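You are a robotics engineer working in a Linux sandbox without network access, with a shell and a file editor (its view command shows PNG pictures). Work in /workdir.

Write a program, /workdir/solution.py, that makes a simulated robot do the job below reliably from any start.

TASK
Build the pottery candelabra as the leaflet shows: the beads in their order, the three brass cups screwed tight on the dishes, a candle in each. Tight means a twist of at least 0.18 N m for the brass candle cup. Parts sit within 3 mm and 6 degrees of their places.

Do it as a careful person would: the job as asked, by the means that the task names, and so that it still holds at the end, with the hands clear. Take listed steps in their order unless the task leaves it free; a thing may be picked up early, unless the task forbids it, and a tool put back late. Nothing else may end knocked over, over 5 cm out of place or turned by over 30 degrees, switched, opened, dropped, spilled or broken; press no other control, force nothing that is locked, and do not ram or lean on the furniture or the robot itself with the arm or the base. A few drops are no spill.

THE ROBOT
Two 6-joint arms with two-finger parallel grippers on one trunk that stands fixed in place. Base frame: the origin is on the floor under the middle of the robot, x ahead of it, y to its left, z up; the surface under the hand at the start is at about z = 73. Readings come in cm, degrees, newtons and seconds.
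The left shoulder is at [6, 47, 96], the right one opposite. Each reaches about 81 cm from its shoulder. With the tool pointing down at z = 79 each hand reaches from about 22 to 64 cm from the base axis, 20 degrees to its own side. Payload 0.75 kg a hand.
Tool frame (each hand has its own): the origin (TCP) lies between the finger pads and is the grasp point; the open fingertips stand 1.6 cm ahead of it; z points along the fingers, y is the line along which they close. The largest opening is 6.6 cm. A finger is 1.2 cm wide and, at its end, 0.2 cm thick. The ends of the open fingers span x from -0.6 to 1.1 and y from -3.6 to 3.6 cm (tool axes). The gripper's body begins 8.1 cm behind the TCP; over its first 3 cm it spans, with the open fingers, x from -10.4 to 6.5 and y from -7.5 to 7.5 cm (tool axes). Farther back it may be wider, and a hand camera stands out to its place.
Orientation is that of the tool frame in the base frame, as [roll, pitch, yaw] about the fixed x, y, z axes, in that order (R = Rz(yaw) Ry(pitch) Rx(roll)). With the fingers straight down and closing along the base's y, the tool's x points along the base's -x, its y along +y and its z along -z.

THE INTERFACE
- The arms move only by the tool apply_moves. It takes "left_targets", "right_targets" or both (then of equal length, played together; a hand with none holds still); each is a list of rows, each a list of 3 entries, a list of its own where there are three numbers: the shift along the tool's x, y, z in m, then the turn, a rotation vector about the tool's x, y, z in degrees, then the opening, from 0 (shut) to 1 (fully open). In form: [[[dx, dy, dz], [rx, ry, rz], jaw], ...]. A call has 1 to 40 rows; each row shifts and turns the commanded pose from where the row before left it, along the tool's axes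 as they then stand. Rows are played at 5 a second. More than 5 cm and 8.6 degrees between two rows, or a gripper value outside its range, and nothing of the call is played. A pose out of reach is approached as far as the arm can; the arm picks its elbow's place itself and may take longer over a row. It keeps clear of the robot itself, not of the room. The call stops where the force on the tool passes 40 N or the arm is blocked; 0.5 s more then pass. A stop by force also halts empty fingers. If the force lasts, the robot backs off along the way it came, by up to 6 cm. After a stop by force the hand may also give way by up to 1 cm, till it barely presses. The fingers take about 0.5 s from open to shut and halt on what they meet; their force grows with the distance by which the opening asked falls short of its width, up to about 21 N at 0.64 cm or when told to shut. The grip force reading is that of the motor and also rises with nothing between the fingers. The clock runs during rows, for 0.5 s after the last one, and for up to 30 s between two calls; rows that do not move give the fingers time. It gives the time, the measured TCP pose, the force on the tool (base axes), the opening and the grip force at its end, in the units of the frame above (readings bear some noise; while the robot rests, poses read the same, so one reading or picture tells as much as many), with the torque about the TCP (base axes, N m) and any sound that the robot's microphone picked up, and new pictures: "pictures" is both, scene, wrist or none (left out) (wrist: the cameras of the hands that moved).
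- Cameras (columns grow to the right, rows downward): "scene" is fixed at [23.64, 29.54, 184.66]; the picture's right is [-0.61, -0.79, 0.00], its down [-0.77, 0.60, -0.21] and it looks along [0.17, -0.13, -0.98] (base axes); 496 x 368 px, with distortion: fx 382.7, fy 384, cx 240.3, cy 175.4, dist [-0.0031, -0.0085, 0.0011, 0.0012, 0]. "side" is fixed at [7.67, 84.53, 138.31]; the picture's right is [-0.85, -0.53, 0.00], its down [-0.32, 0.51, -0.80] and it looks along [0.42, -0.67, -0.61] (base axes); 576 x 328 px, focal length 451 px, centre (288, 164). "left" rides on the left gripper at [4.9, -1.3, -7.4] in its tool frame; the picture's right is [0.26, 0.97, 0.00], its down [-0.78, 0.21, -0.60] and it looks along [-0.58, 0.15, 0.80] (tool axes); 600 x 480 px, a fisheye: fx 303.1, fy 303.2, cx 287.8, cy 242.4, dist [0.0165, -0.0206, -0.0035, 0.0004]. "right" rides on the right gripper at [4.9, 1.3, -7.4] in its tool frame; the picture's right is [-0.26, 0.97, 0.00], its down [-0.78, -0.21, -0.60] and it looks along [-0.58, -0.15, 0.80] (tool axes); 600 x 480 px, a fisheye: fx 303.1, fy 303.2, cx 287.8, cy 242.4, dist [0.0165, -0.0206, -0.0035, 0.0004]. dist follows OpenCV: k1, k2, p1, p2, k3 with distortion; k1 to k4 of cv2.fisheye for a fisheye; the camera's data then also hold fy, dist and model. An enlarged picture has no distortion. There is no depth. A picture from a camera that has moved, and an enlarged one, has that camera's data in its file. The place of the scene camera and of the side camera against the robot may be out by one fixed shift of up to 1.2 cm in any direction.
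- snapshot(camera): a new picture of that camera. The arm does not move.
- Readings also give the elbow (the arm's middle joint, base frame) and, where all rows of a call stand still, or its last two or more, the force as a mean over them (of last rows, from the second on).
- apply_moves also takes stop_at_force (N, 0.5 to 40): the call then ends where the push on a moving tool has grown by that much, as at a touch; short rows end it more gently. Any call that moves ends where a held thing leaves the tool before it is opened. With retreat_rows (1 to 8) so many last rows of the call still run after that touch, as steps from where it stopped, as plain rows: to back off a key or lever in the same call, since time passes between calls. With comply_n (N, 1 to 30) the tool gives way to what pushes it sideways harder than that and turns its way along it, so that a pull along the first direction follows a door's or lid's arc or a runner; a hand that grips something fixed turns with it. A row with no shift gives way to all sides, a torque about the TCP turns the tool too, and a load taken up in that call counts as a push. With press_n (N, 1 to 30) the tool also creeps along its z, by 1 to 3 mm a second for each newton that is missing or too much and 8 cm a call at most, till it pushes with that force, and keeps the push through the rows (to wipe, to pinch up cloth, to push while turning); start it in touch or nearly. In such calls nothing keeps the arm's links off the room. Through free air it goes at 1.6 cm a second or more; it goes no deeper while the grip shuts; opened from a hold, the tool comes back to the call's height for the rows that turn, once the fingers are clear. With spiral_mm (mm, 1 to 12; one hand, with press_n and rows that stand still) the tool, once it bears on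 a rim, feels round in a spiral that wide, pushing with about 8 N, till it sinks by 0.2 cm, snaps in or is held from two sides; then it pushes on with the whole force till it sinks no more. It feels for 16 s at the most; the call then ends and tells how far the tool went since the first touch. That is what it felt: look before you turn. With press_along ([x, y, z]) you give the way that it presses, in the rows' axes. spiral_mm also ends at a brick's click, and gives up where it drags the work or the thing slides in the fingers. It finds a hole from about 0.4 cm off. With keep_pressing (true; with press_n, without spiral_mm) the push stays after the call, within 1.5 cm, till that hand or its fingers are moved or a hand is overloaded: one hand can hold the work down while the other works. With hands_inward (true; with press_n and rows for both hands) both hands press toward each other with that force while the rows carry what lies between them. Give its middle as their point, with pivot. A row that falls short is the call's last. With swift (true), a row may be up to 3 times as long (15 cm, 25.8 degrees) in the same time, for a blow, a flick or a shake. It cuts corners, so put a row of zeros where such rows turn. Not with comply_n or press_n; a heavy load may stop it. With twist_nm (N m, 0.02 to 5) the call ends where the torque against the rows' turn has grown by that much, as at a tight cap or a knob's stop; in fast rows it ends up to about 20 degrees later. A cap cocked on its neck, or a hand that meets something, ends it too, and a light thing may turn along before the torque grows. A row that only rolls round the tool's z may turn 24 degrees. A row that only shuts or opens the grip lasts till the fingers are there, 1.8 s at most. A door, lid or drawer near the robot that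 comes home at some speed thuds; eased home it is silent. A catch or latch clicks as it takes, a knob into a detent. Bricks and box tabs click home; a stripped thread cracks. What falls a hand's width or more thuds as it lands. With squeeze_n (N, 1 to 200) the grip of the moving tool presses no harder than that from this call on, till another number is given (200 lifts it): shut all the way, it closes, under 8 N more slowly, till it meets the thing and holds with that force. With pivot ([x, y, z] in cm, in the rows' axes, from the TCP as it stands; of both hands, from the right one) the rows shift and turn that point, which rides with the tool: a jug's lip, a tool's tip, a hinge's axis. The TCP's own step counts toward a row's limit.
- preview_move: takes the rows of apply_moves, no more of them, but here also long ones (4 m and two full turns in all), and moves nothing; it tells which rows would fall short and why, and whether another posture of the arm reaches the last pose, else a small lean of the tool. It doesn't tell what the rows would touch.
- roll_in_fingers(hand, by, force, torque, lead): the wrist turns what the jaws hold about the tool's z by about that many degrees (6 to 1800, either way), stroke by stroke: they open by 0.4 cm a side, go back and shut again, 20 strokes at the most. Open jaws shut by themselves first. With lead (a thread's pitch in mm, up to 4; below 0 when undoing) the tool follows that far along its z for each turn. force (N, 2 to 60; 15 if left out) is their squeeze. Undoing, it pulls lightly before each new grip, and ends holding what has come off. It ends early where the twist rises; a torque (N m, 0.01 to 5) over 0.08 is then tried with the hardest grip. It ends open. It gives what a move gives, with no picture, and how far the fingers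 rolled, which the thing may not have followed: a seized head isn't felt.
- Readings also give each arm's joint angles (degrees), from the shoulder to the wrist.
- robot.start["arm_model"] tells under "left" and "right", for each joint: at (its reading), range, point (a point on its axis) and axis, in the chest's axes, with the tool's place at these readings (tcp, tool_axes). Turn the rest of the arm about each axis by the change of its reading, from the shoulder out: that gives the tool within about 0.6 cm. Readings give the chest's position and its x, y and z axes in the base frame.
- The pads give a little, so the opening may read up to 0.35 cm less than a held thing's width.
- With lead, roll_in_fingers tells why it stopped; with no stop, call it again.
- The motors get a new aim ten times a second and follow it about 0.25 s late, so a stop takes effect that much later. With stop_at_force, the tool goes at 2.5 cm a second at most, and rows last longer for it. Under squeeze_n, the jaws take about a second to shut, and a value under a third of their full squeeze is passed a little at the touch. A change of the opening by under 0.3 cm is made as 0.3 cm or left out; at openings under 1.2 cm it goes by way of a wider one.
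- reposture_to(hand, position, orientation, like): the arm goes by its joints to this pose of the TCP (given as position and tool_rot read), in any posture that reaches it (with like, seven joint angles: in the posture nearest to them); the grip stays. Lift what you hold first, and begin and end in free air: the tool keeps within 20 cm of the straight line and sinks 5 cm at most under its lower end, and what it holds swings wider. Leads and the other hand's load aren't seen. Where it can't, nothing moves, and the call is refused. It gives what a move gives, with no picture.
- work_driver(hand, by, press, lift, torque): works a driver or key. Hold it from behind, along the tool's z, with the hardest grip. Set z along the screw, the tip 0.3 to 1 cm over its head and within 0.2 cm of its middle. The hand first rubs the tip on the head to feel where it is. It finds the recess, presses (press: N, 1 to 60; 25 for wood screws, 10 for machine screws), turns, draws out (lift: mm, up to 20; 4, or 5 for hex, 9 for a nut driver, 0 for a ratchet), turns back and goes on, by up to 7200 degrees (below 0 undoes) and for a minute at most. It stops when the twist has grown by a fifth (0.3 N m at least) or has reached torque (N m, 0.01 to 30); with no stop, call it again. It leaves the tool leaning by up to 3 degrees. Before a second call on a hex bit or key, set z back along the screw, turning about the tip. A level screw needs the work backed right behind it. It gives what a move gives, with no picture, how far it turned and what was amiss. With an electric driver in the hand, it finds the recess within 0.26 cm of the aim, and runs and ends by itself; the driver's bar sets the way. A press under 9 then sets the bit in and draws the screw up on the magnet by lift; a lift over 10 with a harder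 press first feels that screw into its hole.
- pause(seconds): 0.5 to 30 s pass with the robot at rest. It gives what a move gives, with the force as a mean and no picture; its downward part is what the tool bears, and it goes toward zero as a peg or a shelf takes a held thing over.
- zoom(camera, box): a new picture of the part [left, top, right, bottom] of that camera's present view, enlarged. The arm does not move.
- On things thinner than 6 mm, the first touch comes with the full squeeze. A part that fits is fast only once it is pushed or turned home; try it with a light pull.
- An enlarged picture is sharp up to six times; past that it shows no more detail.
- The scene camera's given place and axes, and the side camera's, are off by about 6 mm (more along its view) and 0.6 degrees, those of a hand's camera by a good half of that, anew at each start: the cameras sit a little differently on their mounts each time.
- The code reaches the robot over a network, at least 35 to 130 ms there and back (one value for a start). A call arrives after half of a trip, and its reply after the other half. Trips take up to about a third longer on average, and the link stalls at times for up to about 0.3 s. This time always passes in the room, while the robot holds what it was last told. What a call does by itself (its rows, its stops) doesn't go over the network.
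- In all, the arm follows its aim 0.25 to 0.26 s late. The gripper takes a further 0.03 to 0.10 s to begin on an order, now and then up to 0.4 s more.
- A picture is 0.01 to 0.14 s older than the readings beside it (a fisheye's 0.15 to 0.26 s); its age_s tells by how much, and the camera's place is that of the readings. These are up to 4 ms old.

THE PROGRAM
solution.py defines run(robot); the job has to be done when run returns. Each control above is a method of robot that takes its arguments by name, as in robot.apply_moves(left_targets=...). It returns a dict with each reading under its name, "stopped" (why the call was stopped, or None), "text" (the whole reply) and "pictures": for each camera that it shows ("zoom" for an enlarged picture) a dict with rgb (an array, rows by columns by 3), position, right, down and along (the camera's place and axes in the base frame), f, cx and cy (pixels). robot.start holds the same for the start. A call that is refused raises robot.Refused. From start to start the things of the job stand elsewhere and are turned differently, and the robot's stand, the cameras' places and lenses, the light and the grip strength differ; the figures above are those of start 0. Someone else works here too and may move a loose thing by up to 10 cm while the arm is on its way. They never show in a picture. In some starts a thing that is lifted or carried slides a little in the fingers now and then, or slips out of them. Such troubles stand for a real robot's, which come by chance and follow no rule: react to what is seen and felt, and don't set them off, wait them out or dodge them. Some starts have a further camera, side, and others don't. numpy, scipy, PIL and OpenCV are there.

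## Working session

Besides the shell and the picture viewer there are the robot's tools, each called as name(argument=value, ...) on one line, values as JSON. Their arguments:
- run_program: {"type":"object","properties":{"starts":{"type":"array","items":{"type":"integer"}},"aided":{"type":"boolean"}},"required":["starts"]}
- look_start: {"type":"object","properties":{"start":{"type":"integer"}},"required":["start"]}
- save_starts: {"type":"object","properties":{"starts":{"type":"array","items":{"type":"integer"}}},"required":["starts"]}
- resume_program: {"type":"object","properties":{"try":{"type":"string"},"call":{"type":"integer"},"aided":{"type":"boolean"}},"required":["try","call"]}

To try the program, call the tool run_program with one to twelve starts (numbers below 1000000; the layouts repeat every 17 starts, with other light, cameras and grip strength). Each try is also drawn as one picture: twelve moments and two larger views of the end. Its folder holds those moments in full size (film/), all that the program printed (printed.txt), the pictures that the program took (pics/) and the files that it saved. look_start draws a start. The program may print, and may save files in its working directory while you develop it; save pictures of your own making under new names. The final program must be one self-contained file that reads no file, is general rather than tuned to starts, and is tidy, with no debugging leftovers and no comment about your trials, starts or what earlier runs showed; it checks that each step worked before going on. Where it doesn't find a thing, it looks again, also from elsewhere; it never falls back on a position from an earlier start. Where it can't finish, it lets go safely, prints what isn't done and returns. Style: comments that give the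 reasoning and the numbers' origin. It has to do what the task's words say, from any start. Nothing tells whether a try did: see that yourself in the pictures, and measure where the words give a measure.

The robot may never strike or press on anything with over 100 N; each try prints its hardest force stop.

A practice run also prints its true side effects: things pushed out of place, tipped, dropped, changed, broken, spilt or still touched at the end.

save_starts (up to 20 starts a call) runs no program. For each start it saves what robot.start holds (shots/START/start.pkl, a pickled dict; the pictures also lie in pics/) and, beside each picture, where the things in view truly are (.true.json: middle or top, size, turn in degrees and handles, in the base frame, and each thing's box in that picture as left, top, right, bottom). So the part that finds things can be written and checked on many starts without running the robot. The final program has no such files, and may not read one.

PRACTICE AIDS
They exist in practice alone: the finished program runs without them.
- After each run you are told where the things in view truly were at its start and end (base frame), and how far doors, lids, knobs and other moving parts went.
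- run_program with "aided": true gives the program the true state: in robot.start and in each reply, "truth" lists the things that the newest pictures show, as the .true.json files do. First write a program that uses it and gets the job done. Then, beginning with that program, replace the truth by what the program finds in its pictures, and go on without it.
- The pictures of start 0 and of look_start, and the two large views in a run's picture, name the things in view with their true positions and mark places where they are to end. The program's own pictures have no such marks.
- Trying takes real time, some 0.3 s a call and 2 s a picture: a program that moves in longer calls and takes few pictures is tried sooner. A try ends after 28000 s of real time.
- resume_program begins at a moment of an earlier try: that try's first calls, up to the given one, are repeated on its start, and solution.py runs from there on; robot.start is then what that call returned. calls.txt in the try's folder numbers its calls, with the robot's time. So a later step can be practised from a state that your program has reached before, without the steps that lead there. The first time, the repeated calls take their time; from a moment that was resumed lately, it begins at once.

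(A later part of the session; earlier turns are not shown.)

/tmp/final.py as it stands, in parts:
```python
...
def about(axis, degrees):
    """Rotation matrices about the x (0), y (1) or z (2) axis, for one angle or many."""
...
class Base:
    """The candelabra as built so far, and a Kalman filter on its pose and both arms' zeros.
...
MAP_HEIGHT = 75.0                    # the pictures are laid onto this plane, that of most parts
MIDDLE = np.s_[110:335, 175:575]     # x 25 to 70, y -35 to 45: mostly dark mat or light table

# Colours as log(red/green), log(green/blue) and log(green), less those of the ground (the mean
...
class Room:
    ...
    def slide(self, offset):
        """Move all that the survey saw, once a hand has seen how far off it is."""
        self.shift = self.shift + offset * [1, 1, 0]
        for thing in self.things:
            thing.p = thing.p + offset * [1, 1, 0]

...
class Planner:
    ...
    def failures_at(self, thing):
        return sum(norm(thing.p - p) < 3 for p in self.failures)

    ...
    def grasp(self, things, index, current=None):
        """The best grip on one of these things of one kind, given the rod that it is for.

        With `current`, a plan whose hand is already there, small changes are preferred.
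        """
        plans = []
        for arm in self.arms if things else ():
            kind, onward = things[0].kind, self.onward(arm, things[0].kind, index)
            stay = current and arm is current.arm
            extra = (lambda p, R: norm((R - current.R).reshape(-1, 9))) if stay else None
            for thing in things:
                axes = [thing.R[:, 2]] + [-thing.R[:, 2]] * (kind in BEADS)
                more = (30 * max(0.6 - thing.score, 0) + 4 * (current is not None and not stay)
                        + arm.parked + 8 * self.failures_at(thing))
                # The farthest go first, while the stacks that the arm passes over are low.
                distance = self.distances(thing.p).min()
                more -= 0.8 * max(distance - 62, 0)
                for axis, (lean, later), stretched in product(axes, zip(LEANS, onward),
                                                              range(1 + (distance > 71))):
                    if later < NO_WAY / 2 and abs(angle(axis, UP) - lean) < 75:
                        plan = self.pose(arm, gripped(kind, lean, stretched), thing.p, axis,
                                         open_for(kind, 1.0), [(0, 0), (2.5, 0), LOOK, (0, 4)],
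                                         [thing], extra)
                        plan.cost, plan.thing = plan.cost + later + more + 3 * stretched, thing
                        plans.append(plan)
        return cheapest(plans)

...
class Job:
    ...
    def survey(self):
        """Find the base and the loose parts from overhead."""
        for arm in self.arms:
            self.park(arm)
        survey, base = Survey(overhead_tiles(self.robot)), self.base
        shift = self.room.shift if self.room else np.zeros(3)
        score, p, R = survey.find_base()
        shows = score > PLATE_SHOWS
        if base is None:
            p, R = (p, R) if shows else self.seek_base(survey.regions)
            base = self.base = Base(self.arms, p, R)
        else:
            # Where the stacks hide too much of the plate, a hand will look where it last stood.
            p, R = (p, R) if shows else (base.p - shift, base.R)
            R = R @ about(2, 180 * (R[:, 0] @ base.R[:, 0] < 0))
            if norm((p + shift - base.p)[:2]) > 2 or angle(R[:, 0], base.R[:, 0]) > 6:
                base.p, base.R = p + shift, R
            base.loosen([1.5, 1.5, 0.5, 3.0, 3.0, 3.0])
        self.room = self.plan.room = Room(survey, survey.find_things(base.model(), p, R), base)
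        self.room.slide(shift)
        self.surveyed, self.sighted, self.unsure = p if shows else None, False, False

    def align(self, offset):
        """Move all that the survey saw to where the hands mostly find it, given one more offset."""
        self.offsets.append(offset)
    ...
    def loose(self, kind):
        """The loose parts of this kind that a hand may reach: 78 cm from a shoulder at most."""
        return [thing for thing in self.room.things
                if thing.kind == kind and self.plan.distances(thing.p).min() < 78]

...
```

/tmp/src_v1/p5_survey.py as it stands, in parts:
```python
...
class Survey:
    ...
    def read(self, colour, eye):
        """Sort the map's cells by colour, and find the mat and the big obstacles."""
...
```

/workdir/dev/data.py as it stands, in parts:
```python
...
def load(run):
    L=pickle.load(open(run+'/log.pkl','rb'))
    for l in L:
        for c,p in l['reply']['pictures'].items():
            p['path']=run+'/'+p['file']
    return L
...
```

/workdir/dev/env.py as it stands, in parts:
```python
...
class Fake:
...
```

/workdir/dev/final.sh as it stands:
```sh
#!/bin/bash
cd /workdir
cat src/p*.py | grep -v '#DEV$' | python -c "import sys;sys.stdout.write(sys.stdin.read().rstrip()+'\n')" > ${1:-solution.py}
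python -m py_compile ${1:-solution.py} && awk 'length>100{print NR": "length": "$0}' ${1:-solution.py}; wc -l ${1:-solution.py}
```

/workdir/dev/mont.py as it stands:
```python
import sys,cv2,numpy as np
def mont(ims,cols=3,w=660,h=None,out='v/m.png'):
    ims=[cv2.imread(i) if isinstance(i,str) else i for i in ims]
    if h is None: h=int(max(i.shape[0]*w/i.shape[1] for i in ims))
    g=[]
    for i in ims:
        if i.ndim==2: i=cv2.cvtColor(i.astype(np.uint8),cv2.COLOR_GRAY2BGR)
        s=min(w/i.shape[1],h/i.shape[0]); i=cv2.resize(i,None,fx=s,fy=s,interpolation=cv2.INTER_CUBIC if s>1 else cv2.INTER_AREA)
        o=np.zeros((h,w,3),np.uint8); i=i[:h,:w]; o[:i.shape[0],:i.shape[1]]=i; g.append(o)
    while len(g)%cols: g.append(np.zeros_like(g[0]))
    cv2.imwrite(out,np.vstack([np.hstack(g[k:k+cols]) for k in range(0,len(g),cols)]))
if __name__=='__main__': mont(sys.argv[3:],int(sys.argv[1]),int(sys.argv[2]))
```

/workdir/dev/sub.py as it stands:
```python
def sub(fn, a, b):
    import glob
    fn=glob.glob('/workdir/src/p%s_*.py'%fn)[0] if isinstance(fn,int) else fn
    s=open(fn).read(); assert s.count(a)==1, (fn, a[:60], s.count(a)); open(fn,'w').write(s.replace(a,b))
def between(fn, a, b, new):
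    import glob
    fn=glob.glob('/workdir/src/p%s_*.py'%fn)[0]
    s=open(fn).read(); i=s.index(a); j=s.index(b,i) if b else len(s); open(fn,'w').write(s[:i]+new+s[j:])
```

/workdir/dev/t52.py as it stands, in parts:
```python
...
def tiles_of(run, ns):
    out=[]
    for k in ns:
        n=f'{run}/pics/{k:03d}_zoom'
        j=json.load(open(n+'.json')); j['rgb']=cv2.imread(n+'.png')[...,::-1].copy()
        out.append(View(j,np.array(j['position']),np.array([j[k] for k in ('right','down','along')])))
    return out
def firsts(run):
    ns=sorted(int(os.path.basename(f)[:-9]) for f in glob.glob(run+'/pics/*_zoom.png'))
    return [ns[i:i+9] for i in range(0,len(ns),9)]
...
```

```bash
cd /workdir && find runs -name "log.pkl" | head; cat dev/tw_plot.py; cat dev/tw_p2.py; for d in runs/035_*; do echo $d; grep -h "steps" $d/debug.txt | grep -v "\[\] reached" | cut -c1-170; done
```

```text
runs/007_start1/log.pkl
runs/005_start17/log.pkl
runs/007_start16/log.pkl
runs/007_start14/log.pkl
runs/009_start1/log.pkl
runs/009_start0/log.pkl
runs/005_start30/log.pkl
runs/005_start29/log.pkl
runs/005_start22/log.pkl
runs/005_start26/log.pkl
import pickle,sys,numpy as np,cv2
L=pickle.load(open(sys.argv[1],'rb'))
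tags=[]
for l in L:
    if l[0] not in tags and ('tighten' in l[0] or 'undo' in l[0] or 'more' in l[0]): tags.append(l[0])
names=[]
for t in tags:
    if t.split()[0] not in names: names.append(t.split()[0])
W,H=620,300
tiles=[]
for n in names:
    im=np.full((H,W,3),255,np.uint8)
    pts=[(l[0].split()[1],-l[1],l[2]) for l in L if l[0].split()[0]==n and len(l[0].split())>1]
    end=[p[1] for p in pts if p[0]=='tighten'][-1]
    X=lambda a:int((a-end+50)*W/70); Y=lambda m:int(H/2-m*H/0.9)
    for m in np.arange(-.4,.41,.1): cv2.line(im,(0,Y(m)),(W,Y(m)),(220,220,220) if abs(m)>.01 else (0,0,0)); cv2.putText(im,'%.1f'%m,(0,Y(m)),0,.35,(0,0,0))
    for a in range(-50,21,10): cv2.line(im,(X(end+a),0),(X(end+a),H),(220,220,220)); cv2.putText(im,str(a),(X(end+a),H-3),0,.35,(0,0,0))
    for k,a,m in pts: cv2.circle(im,(X(a),Y(m)),2,{'tighten':(200,0,0),'undo':(0,0,220),'more':(0,160,0)}[k],-1)
    cv2.putText(im,n,(40,20),0,.6,(0,0,0)); tiles.append(im)
if len(tiles)%2: tiles.append(tiles[0]*0+255)
cv2.imwrite('v/tw.png',np.vstack([np.hstack(tiles[i:i+2]) for i in range(0,len(tiles),2)]))
import pickle,sys,numpy as np
np.set_printoptions(precision=2,suppress=True,linewidth=220)
L=pickle.load(open(sys.argv[1],'rb'))
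tags=[]
for l in L:
    if l[0] not in tags and ('tighten' in l[0] or 'undo' in l[0]): tags.append(l[0])
for t in tags:
    a=np.array([(-l[1],l[2],l[3],l[4],l[5]) for l in L if l[0]==t])
    print(t,len(a),'q',a[0,0],a[-1,0],'grip',a[:,3].mean().round(1))
    if len(a)%3==0 and len(a)>30:
        b=a.reshape(-1,3,5); n=len(b)//5*5
        b=(b[-n:] if 'tighten' in t else b[:n]).reshape(-1,5,3,5).mean(1)
        print('   q ',b[:,0,0])
        for k in range(3): print('   m%d'%k,b[:,k,1])
        print('   creep',b[:,1,0]-b[:,0,0], b[:,2,0]-b[:,1,0])
    else: print('   q',a[:,0]); print('   m',a[:,1])
runs/035_start5101
[401 767s]   steps [0.28 0.28 0.28 0.27 0.29 0.31] reached 0.257
[455 873s]   steps [0.28 0.33 0.32] reached 0.280
[529 998s]   steps [0.22 0.23 0.27 0.23 0.29 0.26 0.26 0.28 0.33] reached 0.256
runs/035_start5102
[382 675s]   steps [0.17 0.25 0.26 0.3  0.3 ] reached 0.256
[439 777s]   steps [0.18 0.18 0.22 0.26 0.24 0.32 0.27 0.32] reached 0.273
[505 892s]   steps [0.22 0.2  0.25 0.27 0.27 0.28 0.29 0.27 0.23 0.21 0.21 0.19 0.17 0.22 0.23 0.28] reached 0.250
[521 908s]   steps [0.26 0.16 0.17 0.1  0.17 0.3  0.29 0.26] reached 0.253
runs/035_start5103
[397 685s]   steps [0.22 0.26 0.26 0.24 0.2  0.23 0.14 0.17 0.16 0.25 0.26 0.26 0.21 0.25 0.27 0.26] reached 0.229
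[419 706s]   steps [0.14 0.2  0.23 0.21 0.2  0.24 0.15 0.25 0.16 0.18 0.23 0.21 0.23 0.3  0.24 0.19] reached 0.223
[489 834s]   steps [0.25 0.28 0.29 0.31] reached 0.265
[568 969s]   steps [0.22 0.19 0.26 0.26 0.27 0.25 0.18 0.17 0.2  0.21 0.2  0.15 0.18 0.24 0.24 0.29] reached 0.231
[582 984s]   steps [0.23 0.19 0.19 0.19 0.18 0.26 0.31 0.29] reached 0.259
runs/035_start5104
[385 736s]   steps [0.18 0.2  0.22 0.25 0.3  0.29 0.27] reached 0.259
[459 874s]   steps [0.18 0.24 0.25 0.33 0.34] reached 0.276
[542 1035s]   steps [0.22 0.23 0.24 0.26 0.26 0.26 0.27 0.24 0.29 0.34] reached 0.259
runs/035_start5105
[446 821s]   steps [0.22 0.24 0.21 0.3  0.35] reached 0.258
[504 926s]   steps [0.14 0.22 0.25 0.33 0.32] reached 0.270
[571 1055s]   steps [0.19 0.23 0.25 0.31 0.32] reached 0.263
runs/035_start5106
[371 653s]   steps [0.27 0.25 0.3  0.32] reached 0.263
[441 779s]   steps [0.18 0.2  0.26 0.27 0.31 0.33] reached 0.274
[570 1006s]   steps [0.21 0.19 0.25 0.28 0.3  0.28] reached 0.258
runs/035_start5107
[397 739s]   steps [0.23 0.26 0.27 0.31 0.28] reached 0.257
[455 847s]   steps [0.19 0.22 0.27 0.28 0.24 0.29 0.24 0.32] reached 0.254
[513 950s]   steps [0.15 0.19 0.22 0.26 0.32 0.34] reached 0.278
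runs/035_start5110
[386 679s]   steps [0.23 0.3  0.3  0.32] reached 0.276
[456 811s]   steps [0.25 0.25 0.29 0.32] reached 0.257
[513 918s]   steps [0.19 0.18 0.19 0.23 0.27 0.33 0.21 0.29 0.32 0.33] reached 0.279
runs/035_start5112
[390 692s]   steps [0.16 0.2  0.2  0.26 0.27 0.29 0.28 0.28] reached 0.255
[465 820s]   steps [0.17 0.22 0.23 0.22 0.22 0.26 0.31 0.3 ] reached 0.259
[536 951s]   steps [0.24 0.26 0.32 0.27] reached 0.254
runs/035_start5114
[372 671s]   steps [0.24 0.25 0.3  0.37] reached 0.275
[436 794s]   steps [0.28 0.39 0.38] reached 0.318
[525 954s]   steps [0.19 0.22 0.23 0.31 0.3  0.37] reached 0.298
runs/035_start5116
[375 652s]   steps [0.2  0.23 0.29 0.29 0.35] reached 0.278
[453 783s]   steps [0.21 0.25 0.28 0.33] reached 0.256
[514 886s]   steps [0.19 0.19 0.21 0.25 0.29 0.32] reached 0.253
runs/035_start5127
[353 638s]   steps [0.22 0.26 0.23 0.22 0.23 0.31 0.31 0.36] reached 0.294
[429 778s]   steps [0.22 0.23 0.25 0.27 0.28 0.24 0.21 0.22 0.33 0.31] reached 0.257
[484 884s]   steps [0.21 0.18 0.25 0.25 0.3  0.32] reached 0.260
```

```bash
cd /workdir && ls -la runs/009_start*/log.pkl runs/0[01]*/log.pkl | head -20; python dev/tw_plot.py runs/009_start0/log.pkl && cp v/tw.png v/tw0.png; python dev/tw_plot.py runs/009_start1/log.pkl; python dev/mont.py 2 900 v/tw0.png v/tw.png
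```

```text
-rw-r--r-- 1 agent agent  95491 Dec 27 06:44 runs/004_start0/log.pkl
-rw-r--r-- 1 agent agent 214074 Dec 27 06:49 runs/005_start17/log.pkl
-rw-r--r-- 1 agent agent 213930 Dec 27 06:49 runs/005_start22/log.pkl
-rw-r--r-- 1 agent agent 209108 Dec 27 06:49 runs/005_start26/log.pkl
-rw-r--r-- 1 agent agent 213631 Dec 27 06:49 runs/005_start29/log.pkl
-rw-r--r-- 1 agent agent 213941 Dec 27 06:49 runs/005_start30/log.pkl
-rw-r--r-- 1 agent agent 203919 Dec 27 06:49 runs/005_start32/log.pkl
-rw-r--r-- 1 agent agent 169112 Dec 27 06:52 runs/006_start13/log.pkl
-rw-r--r-- 1 agent agent 579160 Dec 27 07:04 runs/007_start1/log.pkl
-rw-r--r-- 1 agent agent 576383 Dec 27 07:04 runs/007_start14/log.pkl
-rw-r--r-- 1 agent agent 570004 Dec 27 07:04 runs/007_start16/log.pkl
-rw-r--r-- 1 agent agent 253464 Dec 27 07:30 runs/009_start0/log.pkl
-rw-r--r-- 1 agent agent 253464 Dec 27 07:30 runs/009_start0/log.pkl
-rw-r--r-- 1 agent agent 253424 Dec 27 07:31 runs/009_start1/log.pkl
-rw-r--r-- 1 agent agent 253424 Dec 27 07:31 runs/009_start1/log.pklTraceback (most recent call last):
  File "/workdir/dev/tw_plot.py", line 5, in <module>
    if l[0] not in tags and ('tighten' in l[0] or 'undo' in l[0] or 'more' in l[0]): tags.append(l[0])
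       ~^^^
KeyError: 0
Traceback (most recent call last):
  File "/workdir/dev/tw_plot.py", line 5, in <module>
    if l[0] not in tags and ('tighten' in l[0] or 'undo' in l[0] or 'more' in l[0]): tags.append(l[0])
       ~^^^
KeyError: 0
[ WARN:0@0.007] global loadsave.cpp:275 findDecoder imread_('v/tw0.png'): can't open/read file: check file path/integrity
Traceback (most recent call last):
  File "/workdir/dev/mont.py", line 12, in <module>
    if __name__=='__main__': mont(sys.argv[3:],int(sys.argv[1]),int(sys.argv[2]))
                             ~~~~^^^^^^^^^^^^^^^^^^^^^^^^^^^^^^^^^^^^^^^^^^^^^^^^
  File "/workdir/dev/mont.py", line 4, in mont
    if h is None: h=int(max(i.shape[0]*w/i.shape[1] for i in ims))
                        ~~~^^^^^^^^^^^^^^^^^^^^^^^^^^^^^^^^^^^^^^
  File "/workdir/dev/mont.py", line 4, in <genexpr>
    if h is None: h=int(max(i.shape[0]*w/i.shape[1] for i in ims))
                            ^^^^^^^
AttributeError: 'NoneType' object has no attribute 'shape'
```

View /workdir/v/m.png

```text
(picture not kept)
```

```bash
cd /workdir && ls runs/036_start6803/pics/*.png | awk -F/ '{print $4}' | awk -F_ '$1>=440 && $1<=600' | grep -v zoom | tr '\n' ' '; cat > dev/tw2.py <<'EOF'
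import numpy as np, pickle
def run(robot):
    st=robot.start
    side=min(('left','right'),key=lambda s:st[s+'_position'][2]); sign=-1 if side=='left' else 1
    LOG=[]; S=dict(jaw=0.56,tag='')
    def rec(r):
        LOG.append((S['tag'], sign*r[side+'_joint angles'][6], r[side+'_moment'][2], r[side+'_finger_gap'], r[side+'_grasp_force'], r[side+'_position'][2], r[side+'_wrist_force'], r['stopped'])); return r
    def rows(R,**k): return rec(robot.apply_moves(pictures='none', **{side+'_targets':R}, **k))
    def go(deg, pace=3, **k):
        c=int(abs(deg)/pace)+1
        return rows([[[0,0,0],[0,0,deg/c],S['jaw']]]*c, **k)
    def grip(j):
        S['jaw']=j; t=S['tag']; S['tag']='grip'; rows([[[0,0,0],[0,0,0],j]]*4); S['tag']=t
    def shift(v):
        t=S['tag']; S['tag']='shift'; rows([[[x/200 for x in v],[0,0,0],S['jaw']]]*2); S['tag']=t
    grip(0.56); q0=LOG[-1][1]; print(side,q0,st[side+'_position'],st[side+'_tool_rot'],st[side+'_finger_gap'])
    S['tag']='wind'; go(-45,24); S['tag']='free'
    for _ in range(40): go(1.0)
    for name,z in (('same',0),('deeper',0.5),('shallower',-0.9),('same2',0.4)):
        S['tag']='wind'; go(-45,24); shift([0,0,z]); grip(0); S['tag']=name
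        for _ in range(64): go(0.7)
        grip(0.56); pickle.dump(LOG,open('log.pkl','wb'))
EOF
cp dev/tw2.py solution.py
```

```text
440_left.png 441_left.png 442_left.png 455_left.png 466_left.png 475_left.png 499_left.png 523_left.png 528_right.png 529_right.png 534_right.png 535_right.png 542_left.png 544_left.png 549_left.png 550_left.png 551_left.png 563_left.png 575_left.png 582_left.png 
```

resume_program(try="036_start6803", call=477)

```text
start 6803: the program ran to its end; ended at 1172 s after 314 calls; force stops 0; side effects: candle dish2 is still touched; picture: runs/037_start6803/film.png
truly, at the start (base frame, cm): candelabra base middle [44.1, 2.2, 80.2], turned -5.0 degrees; diamond bead middle [35.8, 20.3, 74.4], turned 14.0 degrees; ball bead middle [29.2, -43.4, 74.6], turned -120.0 degrees; disc bead middle [67.2, 28.8, 74.6], turned -9.0 degrees; drip dish middle [51.1, -25.2, 74.5], turned -27.0 degrees; beeswax candle middle [59.9, 15.4, 77.3], turned 71.0 degrees; ball bead middle [42.4, 46.2, 74.6], turned 167.0 degrees; disc bead middle [59.7, -14.7, 74.6], turned 120.0 degrees; barrel bead middle [44.7, 33.1, 76.4], turned -179.0 degrees; drip dish middle [60.3, -44.6, 73.6], turned -26.0 degrees; beeswax candle middle [57.8, -8.4, 77.3], turned 160.0 degrees; diamond bead middle [28.2, -17.5, 74.2], turned -144.0 degrees; ball bead middle [65.3, 11.2, 75.5], turned 2.0 degrees; disc bead middle [44.5, -43.6, 73.7], turned -86.0 degrees; drip dish middle [69.1, 36.9, 74.5], turned 71.0 degrees; beeswax candle middle [64.4, 22.9, 77.3], turned -142.0 degrees
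truly, at the end (base frame, cm): candelabra base middle [35.4, 11.0, 80.0], turned -11.0 degrees; diamond bead middle [25.8, 12.8, 76.3], turned -168.0 degrees; ball bead middle [25.6, 12.9, 79.1], turned -142.0 degrees; disc bead middle [35.4, 11.0, 79.5], turned -22.0 degrees; drip dish middle [45.0, 9.1, 83.7], turned 47.0 degrees; beeswax candle middle [48.7, 23.5, 77.3], turned 72.0 degrees; ball bead middle [35.5, 11.0, 77.2], turned 152.0 degrees; disc bead middle [25.5, 12.9, 81.4], turned 161.0 degrees; barrel bead middle [35.2, 11.0, 82.7], turned 146.0 degrees; drip dish middle [35.0, 11.0, 85.8], turned -170.0 degrees; beeswax candle middle [57.8, -8.4, 77.3], turned 160.0 degrees; diamond bead middle [45.3, 9.1, 77.3], turned 152.0 degrees; ball bead middle [45.2, 9.1, 80.1], turned -123.0 degrees; disc bead middle [45.1, 9.1, 82.4], turned 57.0 degrees; drip dish middle [25.4, 12.9, 82.7], turned 2.0 degrees; beeswax candle middle [64.5, 22.8, 77.3], turned -142.0 degrees
left -100.9 [24.65, 11.1, 84.92] [-174.8, 0.5, -143.4] 3.68
```

```bash
cd /workdir; cp dev/final_036.py solution.py; ls -la --time-style=full-iso runs/037_start6803 dev/tw2.py | head -12; cat > dev/tw_p3.py <<'EOF'
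import pickle,sys,numpy as np
np.set_printoptions(precision=3,suppress=True,linewidth=220)
L=pickle.load(open(sys.argv[1],'rb'))
tags=[]
for l in L:
    if l[0] not in tags and l[0] not in ('grip','wind','shift'): tags.append(l[0])
for t in tags:
    a=np.array([l[1:6] for l in L if l[0]==t]); f=np.array([l[6] for l in L if l[0]==t])
    n=len(a)//4*4; b=a[:n].reshape(-1,4,5).mean(1)
    print(t,'mean %.3f (last 3/4: %.3f) sd %.3f'%(a[:,1].mean(),a[len(a)//4:,1].mean(),np.diff(a[:,1]).std()/1.414),'gap %.2f grip %.1f z %.2f'%tuple(a[:,2:].mean(0)),'f',f.mean(0).round(1))
    print('   q',b[:,0].round(0)); print('   m',b[:,1])
EOF
python dev/tw_p3.py runs/037_start6803/log.pkl
```

```text
-rw-r--r-- 1 agent agent 1300 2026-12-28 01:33:08.203586432 +0000 dev/tw2.py

runs/037_start6803:
total 1396
drwxr-xr-x   3 agent agent    4096 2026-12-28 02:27:36.173675428 +0000 .
drwxr-xr-x 144 agent agent    4096 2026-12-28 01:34:35.837818254 +0000 ..
-rw-r--r--   1 agent agent   18722 1970-01-01 00:00:00.000000000 +0000 calls.txt
drwxr-xr-x   2 agent agent    4096 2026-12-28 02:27:36.113675431 +0000 film
-rw-r--r--   1 agent agent 1356355 1970-01-01 00:00:00.000000000 +0000 film.png
-rw-r--r--   1 agent agent   26191 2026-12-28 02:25:25.691604441 +0000 log.pkl
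-rw-r--r--   1 agent agent      60 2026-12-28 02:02:58.499200967 +0000 printed.txt
-rw-r--r--   1 agent agent    1300 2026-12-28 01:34:35.845197710 +0000 solution.py
free mean 0.045 (last 3/4: 0.044) sd 0.028 gap 3.67 grip 0.0 z 84.74 f [0.3 0.1 0.5]
   q [-144. -140. -136. -132. -128. -124. -120. -116. -112. -108.]
   m [0.053 0.048 0.03  0.028 0.062 0.035 0.03  0.045 0.035 0.087]
same mean 0.189 (last 3/4: 0.201) sd 0.027 gap 2.73 grip 20.9 z 84.68 f [ 0.3 -0.2  1.2]
   q [-150. -147. -144. -141. -139. -136. -133. -131. -127. -125. -122. -119. -116. -113. -111. -108.]
   m [0.19  0.178 0.12  0.125 0.155 0.223 0.255 0.258 0.173 0.212 0.215 0.188 0.177 0.145 0.198 0.212]
deeper mean 0.184 (last 3/4: 0.177) sd 0.032 gap 2.69 grip 21.0 z 84.46 f [-0.9  1.   3.7]
   q [-150. -148. -144. -142. -139. -136. -133. -131. -128. -125. -122. -119. -117. -114. -111. -108.]
   m [0.21  0.228 0.198 0.177 0.148 0.095 0.095 0.182 0.23  0.247 0.22  0.198 0.18  0.172 0.172 0.19 ]
shallower mean 0.195 (last 3/4: 0.191) sd 0.025 gap 2.70 grip 21.0 z 84.60 f [0.5 0.  0. ]
   q [-150. -147. -145. -142. -139. -137. -133. -131. -128. -125. -122. -119. -117. -114. -111. -108.]
   m [0.12  0.195 0.24  0.265 0.26  0.235 0.2   0.182 0.14  0.095 0.153 0.16  0.222 0.237 0.215 0.193]
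same2 mean 0.186 (last 3/4: 0.199) sd 0.027 gap 2.69 grip 21.0 z 84.67 f [-2.1  1.1  2. ]
   q [-150. -147. -145. -142. -139. -137. -134. -131. -128. -125. -123. -120. -117. -114. -111. -109.]
   m [0.125 0.135 0.158 0.175 0.215 0.23  0.237 0.12  0.158 0.203 0.185 0.222 0.21  0.18  0.19  0.24 ]
```

```bash
cd /workdir && cat > dev/tw3.py <<'EOF'
import numpy as np, pickle, time
def run(robot):
    st=robot.start; t0=time.time()
    side=min(('left','right'),key=lambda s:st[s+'_position'][2]); sign=-1 if side=='left' else 1
    S=dict(jaw=0.56,r=st)
    def rows(R,**k):
        S['r']=robot.apply_moves(pictures='none', **{side+'_targets':R}, **k); return S['r']
    def q(): return sign*S['r'][side+'_joint angles'][6]
    def go(deg, pace=3, **k):
        c=int(abs(deg)/pace-1e-6)+1
        return rows([[[0,0,0],[0,0,deg/c],S['jaw']]]*c, **k)
    def grip(j):
        S['jaw']=j; rows([[[0,0,0],[0,0,0],j]]*3)
    for pace,thr in ((24,.26),(3,.26),(24,.22),(3,.22),(24,.19),(3,.19)):
        go(-148-q(),24); grip(0); q0=q(); t=S['r']['time_s']
        r=go(48,pace,twist_nm=thr)
        print(pace,thr,'turned %.1f in %.1fs'%(q()-q0,r['time_s']-t),'m',r[side+'_moment'][2],r[side+'_position'],r['stopped'],'wall %.0f'%(time.time()-t0),flush=True)
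        grip(0.56)
EOF
cp dev/tw3.py solution.py
```

```text
(no output)
```

resume_program(try="036_start6803", call=477)

```text
start 6803: the program ran to its end; ended at 942 s after 24 calls; force stops 0; side effects: candle dish2 is still touched; picture: runs/038_start6803/film.png
truly, at the start (base frame, cm): candelabra base middle [44.1, 2.2, 80.2], turned -5.0 degrees; diamond bead middle [35.8, 20.3, 74.4], turned 14.0 degrees; ball bead middle [29.2, -43.4, 74.6], turned -120.0 degrees; disc bead middle [67.2, 28.8, 74.6], turned -9.0 degrees; drip dish middle [51.1, -25.2, 74.5], turned -27.0 degrees; beeswax candle middle [59.9, 15.4, 77.3], turned 71.0 degrees; ball bead middle [42.4, 46.2, 74.6], turned 167.0 degrees; disc bead middle [59.7, -14.7, 74.6], turned 120.0 degrees; barrel bead middle [44.7, 33.1, 76.4], turned -179.0 degrees; drip dish middle [60.3, -44.6, 73.6], turned -26.0 degrees; beeswax candle middle [57.8, -8.4, 77.3], turned 160.0 degrees; diamond bead middle [28.2, -17.5, 74.2], turned -144.0 degrees; ball bead middle [65.3, 11.2, 75.5], turned 2.0 degrees; disc bead middle [44.5, -43.6, 73.7], turned -86.0 degrees; drip dish middle [69.1, 36.9, 74.5], turned 71.0 degrees; beeswax candle middle [64.4, 22.9, 77.3], turned -142.0 degrees
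truly, at the end (base frame, cm): candelabra base middle [35.5, 11.1, 80.1], turned -7.0 degrees; diamond bead middle [25.8, 12.3, 76.3], turned -164.0 degrees; ball bead middle [25.6, 12.4, 79.1], turned -137.0 degrees; disc bead middle [35.5, 11.1, 79.5], turned -18.0 degrees; drip dish middle [45.2, 9.8, 83.7], turned 51.0 degrees; beeswax candle middle [48.7, 23.6, 77.3], turned 72.0 degrees; ball bead middle [35.7, 11.2, 77.2], turned 156.0 degrees; disc bead middle [25.5, 12.4, 81.4], turned 166.0 degrees; barrel bead middle [35.3, 11.2, 82.7], turned 149.0 degrees; drip dish middle [35.1, 11.1, 85.8], turned -167.0 degrees; beeswax candle middle [57.8, -8.4, 77.3], turned 160.0 degrees; diamond bead middle [45.5, 9.8, 77.3], turned 156.0 degrees; ball bead middle [45.4, 9.8, 80.1], turned -119.0 degrees; disc bead middle [45.3, 9.8, 82.4], turned 61.0 degrees; drip dish middle [25.4, 12.4, 82.7], turned 6.0 degrees; beeswax candle middle [64.4, 22.9, 77.3], turned -142.0 degrees
24 0.26 turned 46.6 in 1.0s m 0.22 [24.93, 11.35, 84.83] None wall 20
3 0.26 turned 47.1 in 6.7s m 0.22 [24.97, 11.39, 84.83] None wall 71
24 0.22 turned 47.0 in 1.0s m 0.18 [24.91, 11.38, 84.79] None wall 98
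3 0.22 turned 46.7 in 7.0s m 0.22 [24.88, 11.41, 84.78] None wall 156
24 0.19 turned 46.6 in 1.1s m 0.21 [24.73, 11.33, 84.77] None wall 186
3 0.19 turned 14.2 in 3.1s m -0.17 [24.7, 11.39, 84.72] stopped in row 6 (left hand): the torque grew by the amount asked; the commanded pose is now the measured one wall 222
```

```bash
cd /workdir && cp dev/final_036.py solution.py
```

```text
(no output)
```

```bash
cd /workdir && python - <<'EOF'
exec(open('/workdir/dev/sub.py').read())
sub(5, "MIDDLE = np.s_[110:335, 175:575]     # x 25 to 70, y -35 to 45: mostly dark mat or light table\n",
 "MIDDLE = np.s_[110:335, 175:575]     # x 25 to 70, y -35 to 45: mostly dark mat or light table\n"
 "FAINT = 0.55                         # a part seldom scores less; a shadow or a table's leg does\n")
sub(7, """                more = (30 * max(0.6 - thing.score, 0) + 4 * (current is not None and not stay)
                        + arm.parked + 8 * self.failures_at(thing))
""", """                doubt = 30 * max(0.6 - thing.score, 0) + 40 * (thing.score < FAINT)
                more = (doubt + 8 * self.failures_at(thing) + arm.parked
                        + 4 * (current is not None and not stay))
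""")
sub(8, """        self.room.slide(shift)
""", """        self.room.slide(shift)
        # A faint thing that two grips have failed to find is taken to be no part at all.
        self.room.things = [thing for thing in self.room.things
                            if thing.score >= FAINT or self.plan.failures_at(thing) < 2]
""")
EOF
bash dev/final.sh /tmp/final.py; python dev/lint.py /tmp/final.py; diff dev/final_036.py /tmp/final.py
cat > dev/t54.py <<'EOF'
exec(open('/workdir/dev/t52.py').read().split("if __name__")[0])
debug=lambda *a: None
run='runs/036_start6812'; F=firsts(run)
O=['diamond','ball','disc','dish'];M=['ball','disc','barrel','dish']
for f,index,stacks in ((F[3],2,[O+['cup'],M,O]),(F[4],1,[O+['cup'],M,O+['cup']])):
    job=Job(Fake(pickle.load(open('shots/12/start.pkl','rb'))))
    T=tiles_of(run,f); overhead_tiles=lambda robot: T
    for a in job.arms: a.parked=True
    job.base=Base(job.arms,np.array([33.1,-.5,74.8]),about(2,130)); job.base.stacks=[list(s) for s in stacks]
    job.survey()
    print([(t.kind,t.p.round(),round(t.score,2)) for t in job.loose('cup')])
    plan=job.plan.grasp(job.loose('cup'),index); print(' chosen',plan.thing.p.round(),round(plan.cost,1))
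    job.plan.failures=[np.array([30,-58,74.])]*2; job.survey(); print(' after two misses',[t.p.round() for t in job.loose('cup')])
EOF
python dev/t54.py
```

```text
2117 /tmp/final.py
unused globals set()
undefined top self
undefined top index
unused in hides {'eye'}
unused attrs set()
858a859
> FAINT = 0.55                         # a part seldom scores less; a shadow or a table's leg does
1357,1358c1358,1360
<                 more = (30 * max(0.6 - thing.score, 0) + 4 * (current is not None and not stay)
<                         + arm.parked + 8 * self.failures_at(thing))
---
>                 doubt = 30 * max(0.6 - thing.score, 0) + 40 * (thing.score < FAINT)
>                 more = (doubt + 8 * self.failures_at(thing) + arm.parked
>                         + 4 * (current is not None and not stay))
1612a1615,1617
>         # A faint thing that two grips have failed to find is taken to be no part at all.
>         self.room.things = [thing for thing in self.room.things
>                             if thing.score >= FAINT or self.plan.failures_at(thing) < 2]
[('cup', array([ 65., -39.,  74.]), np.float64(0.85)), ('cup', array([ 54., -14.,  75.]), np.float64(0.81)), ('cup', array([ 30., -58.,  74.]), np.float64(0.41))]
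 chosen [ 54. -14.  75.] 26.9
 after two misses [array([ 65., -39.,  74.]), array([ 54., -14.,  75.])]
[('cup', array([ 65., -39.,  74.]), np.float64(0.86)), ('cup', array([ 30., -58.,  74.]), np.float64(0.42))]
 chosen [ 65. -39.  74.] 22.6
 after two misses [array([ 65., -39.,  74.])]
```

```bash
cd /workdir && cp -r src dev/src_039 && bash dev/final.sh && cmp solution.py /tmp/final.py && cp solution.py dev/final_039.py && grep -c "DEV\|debug(" solution.py
```

```text
2117 solution.py
0
```

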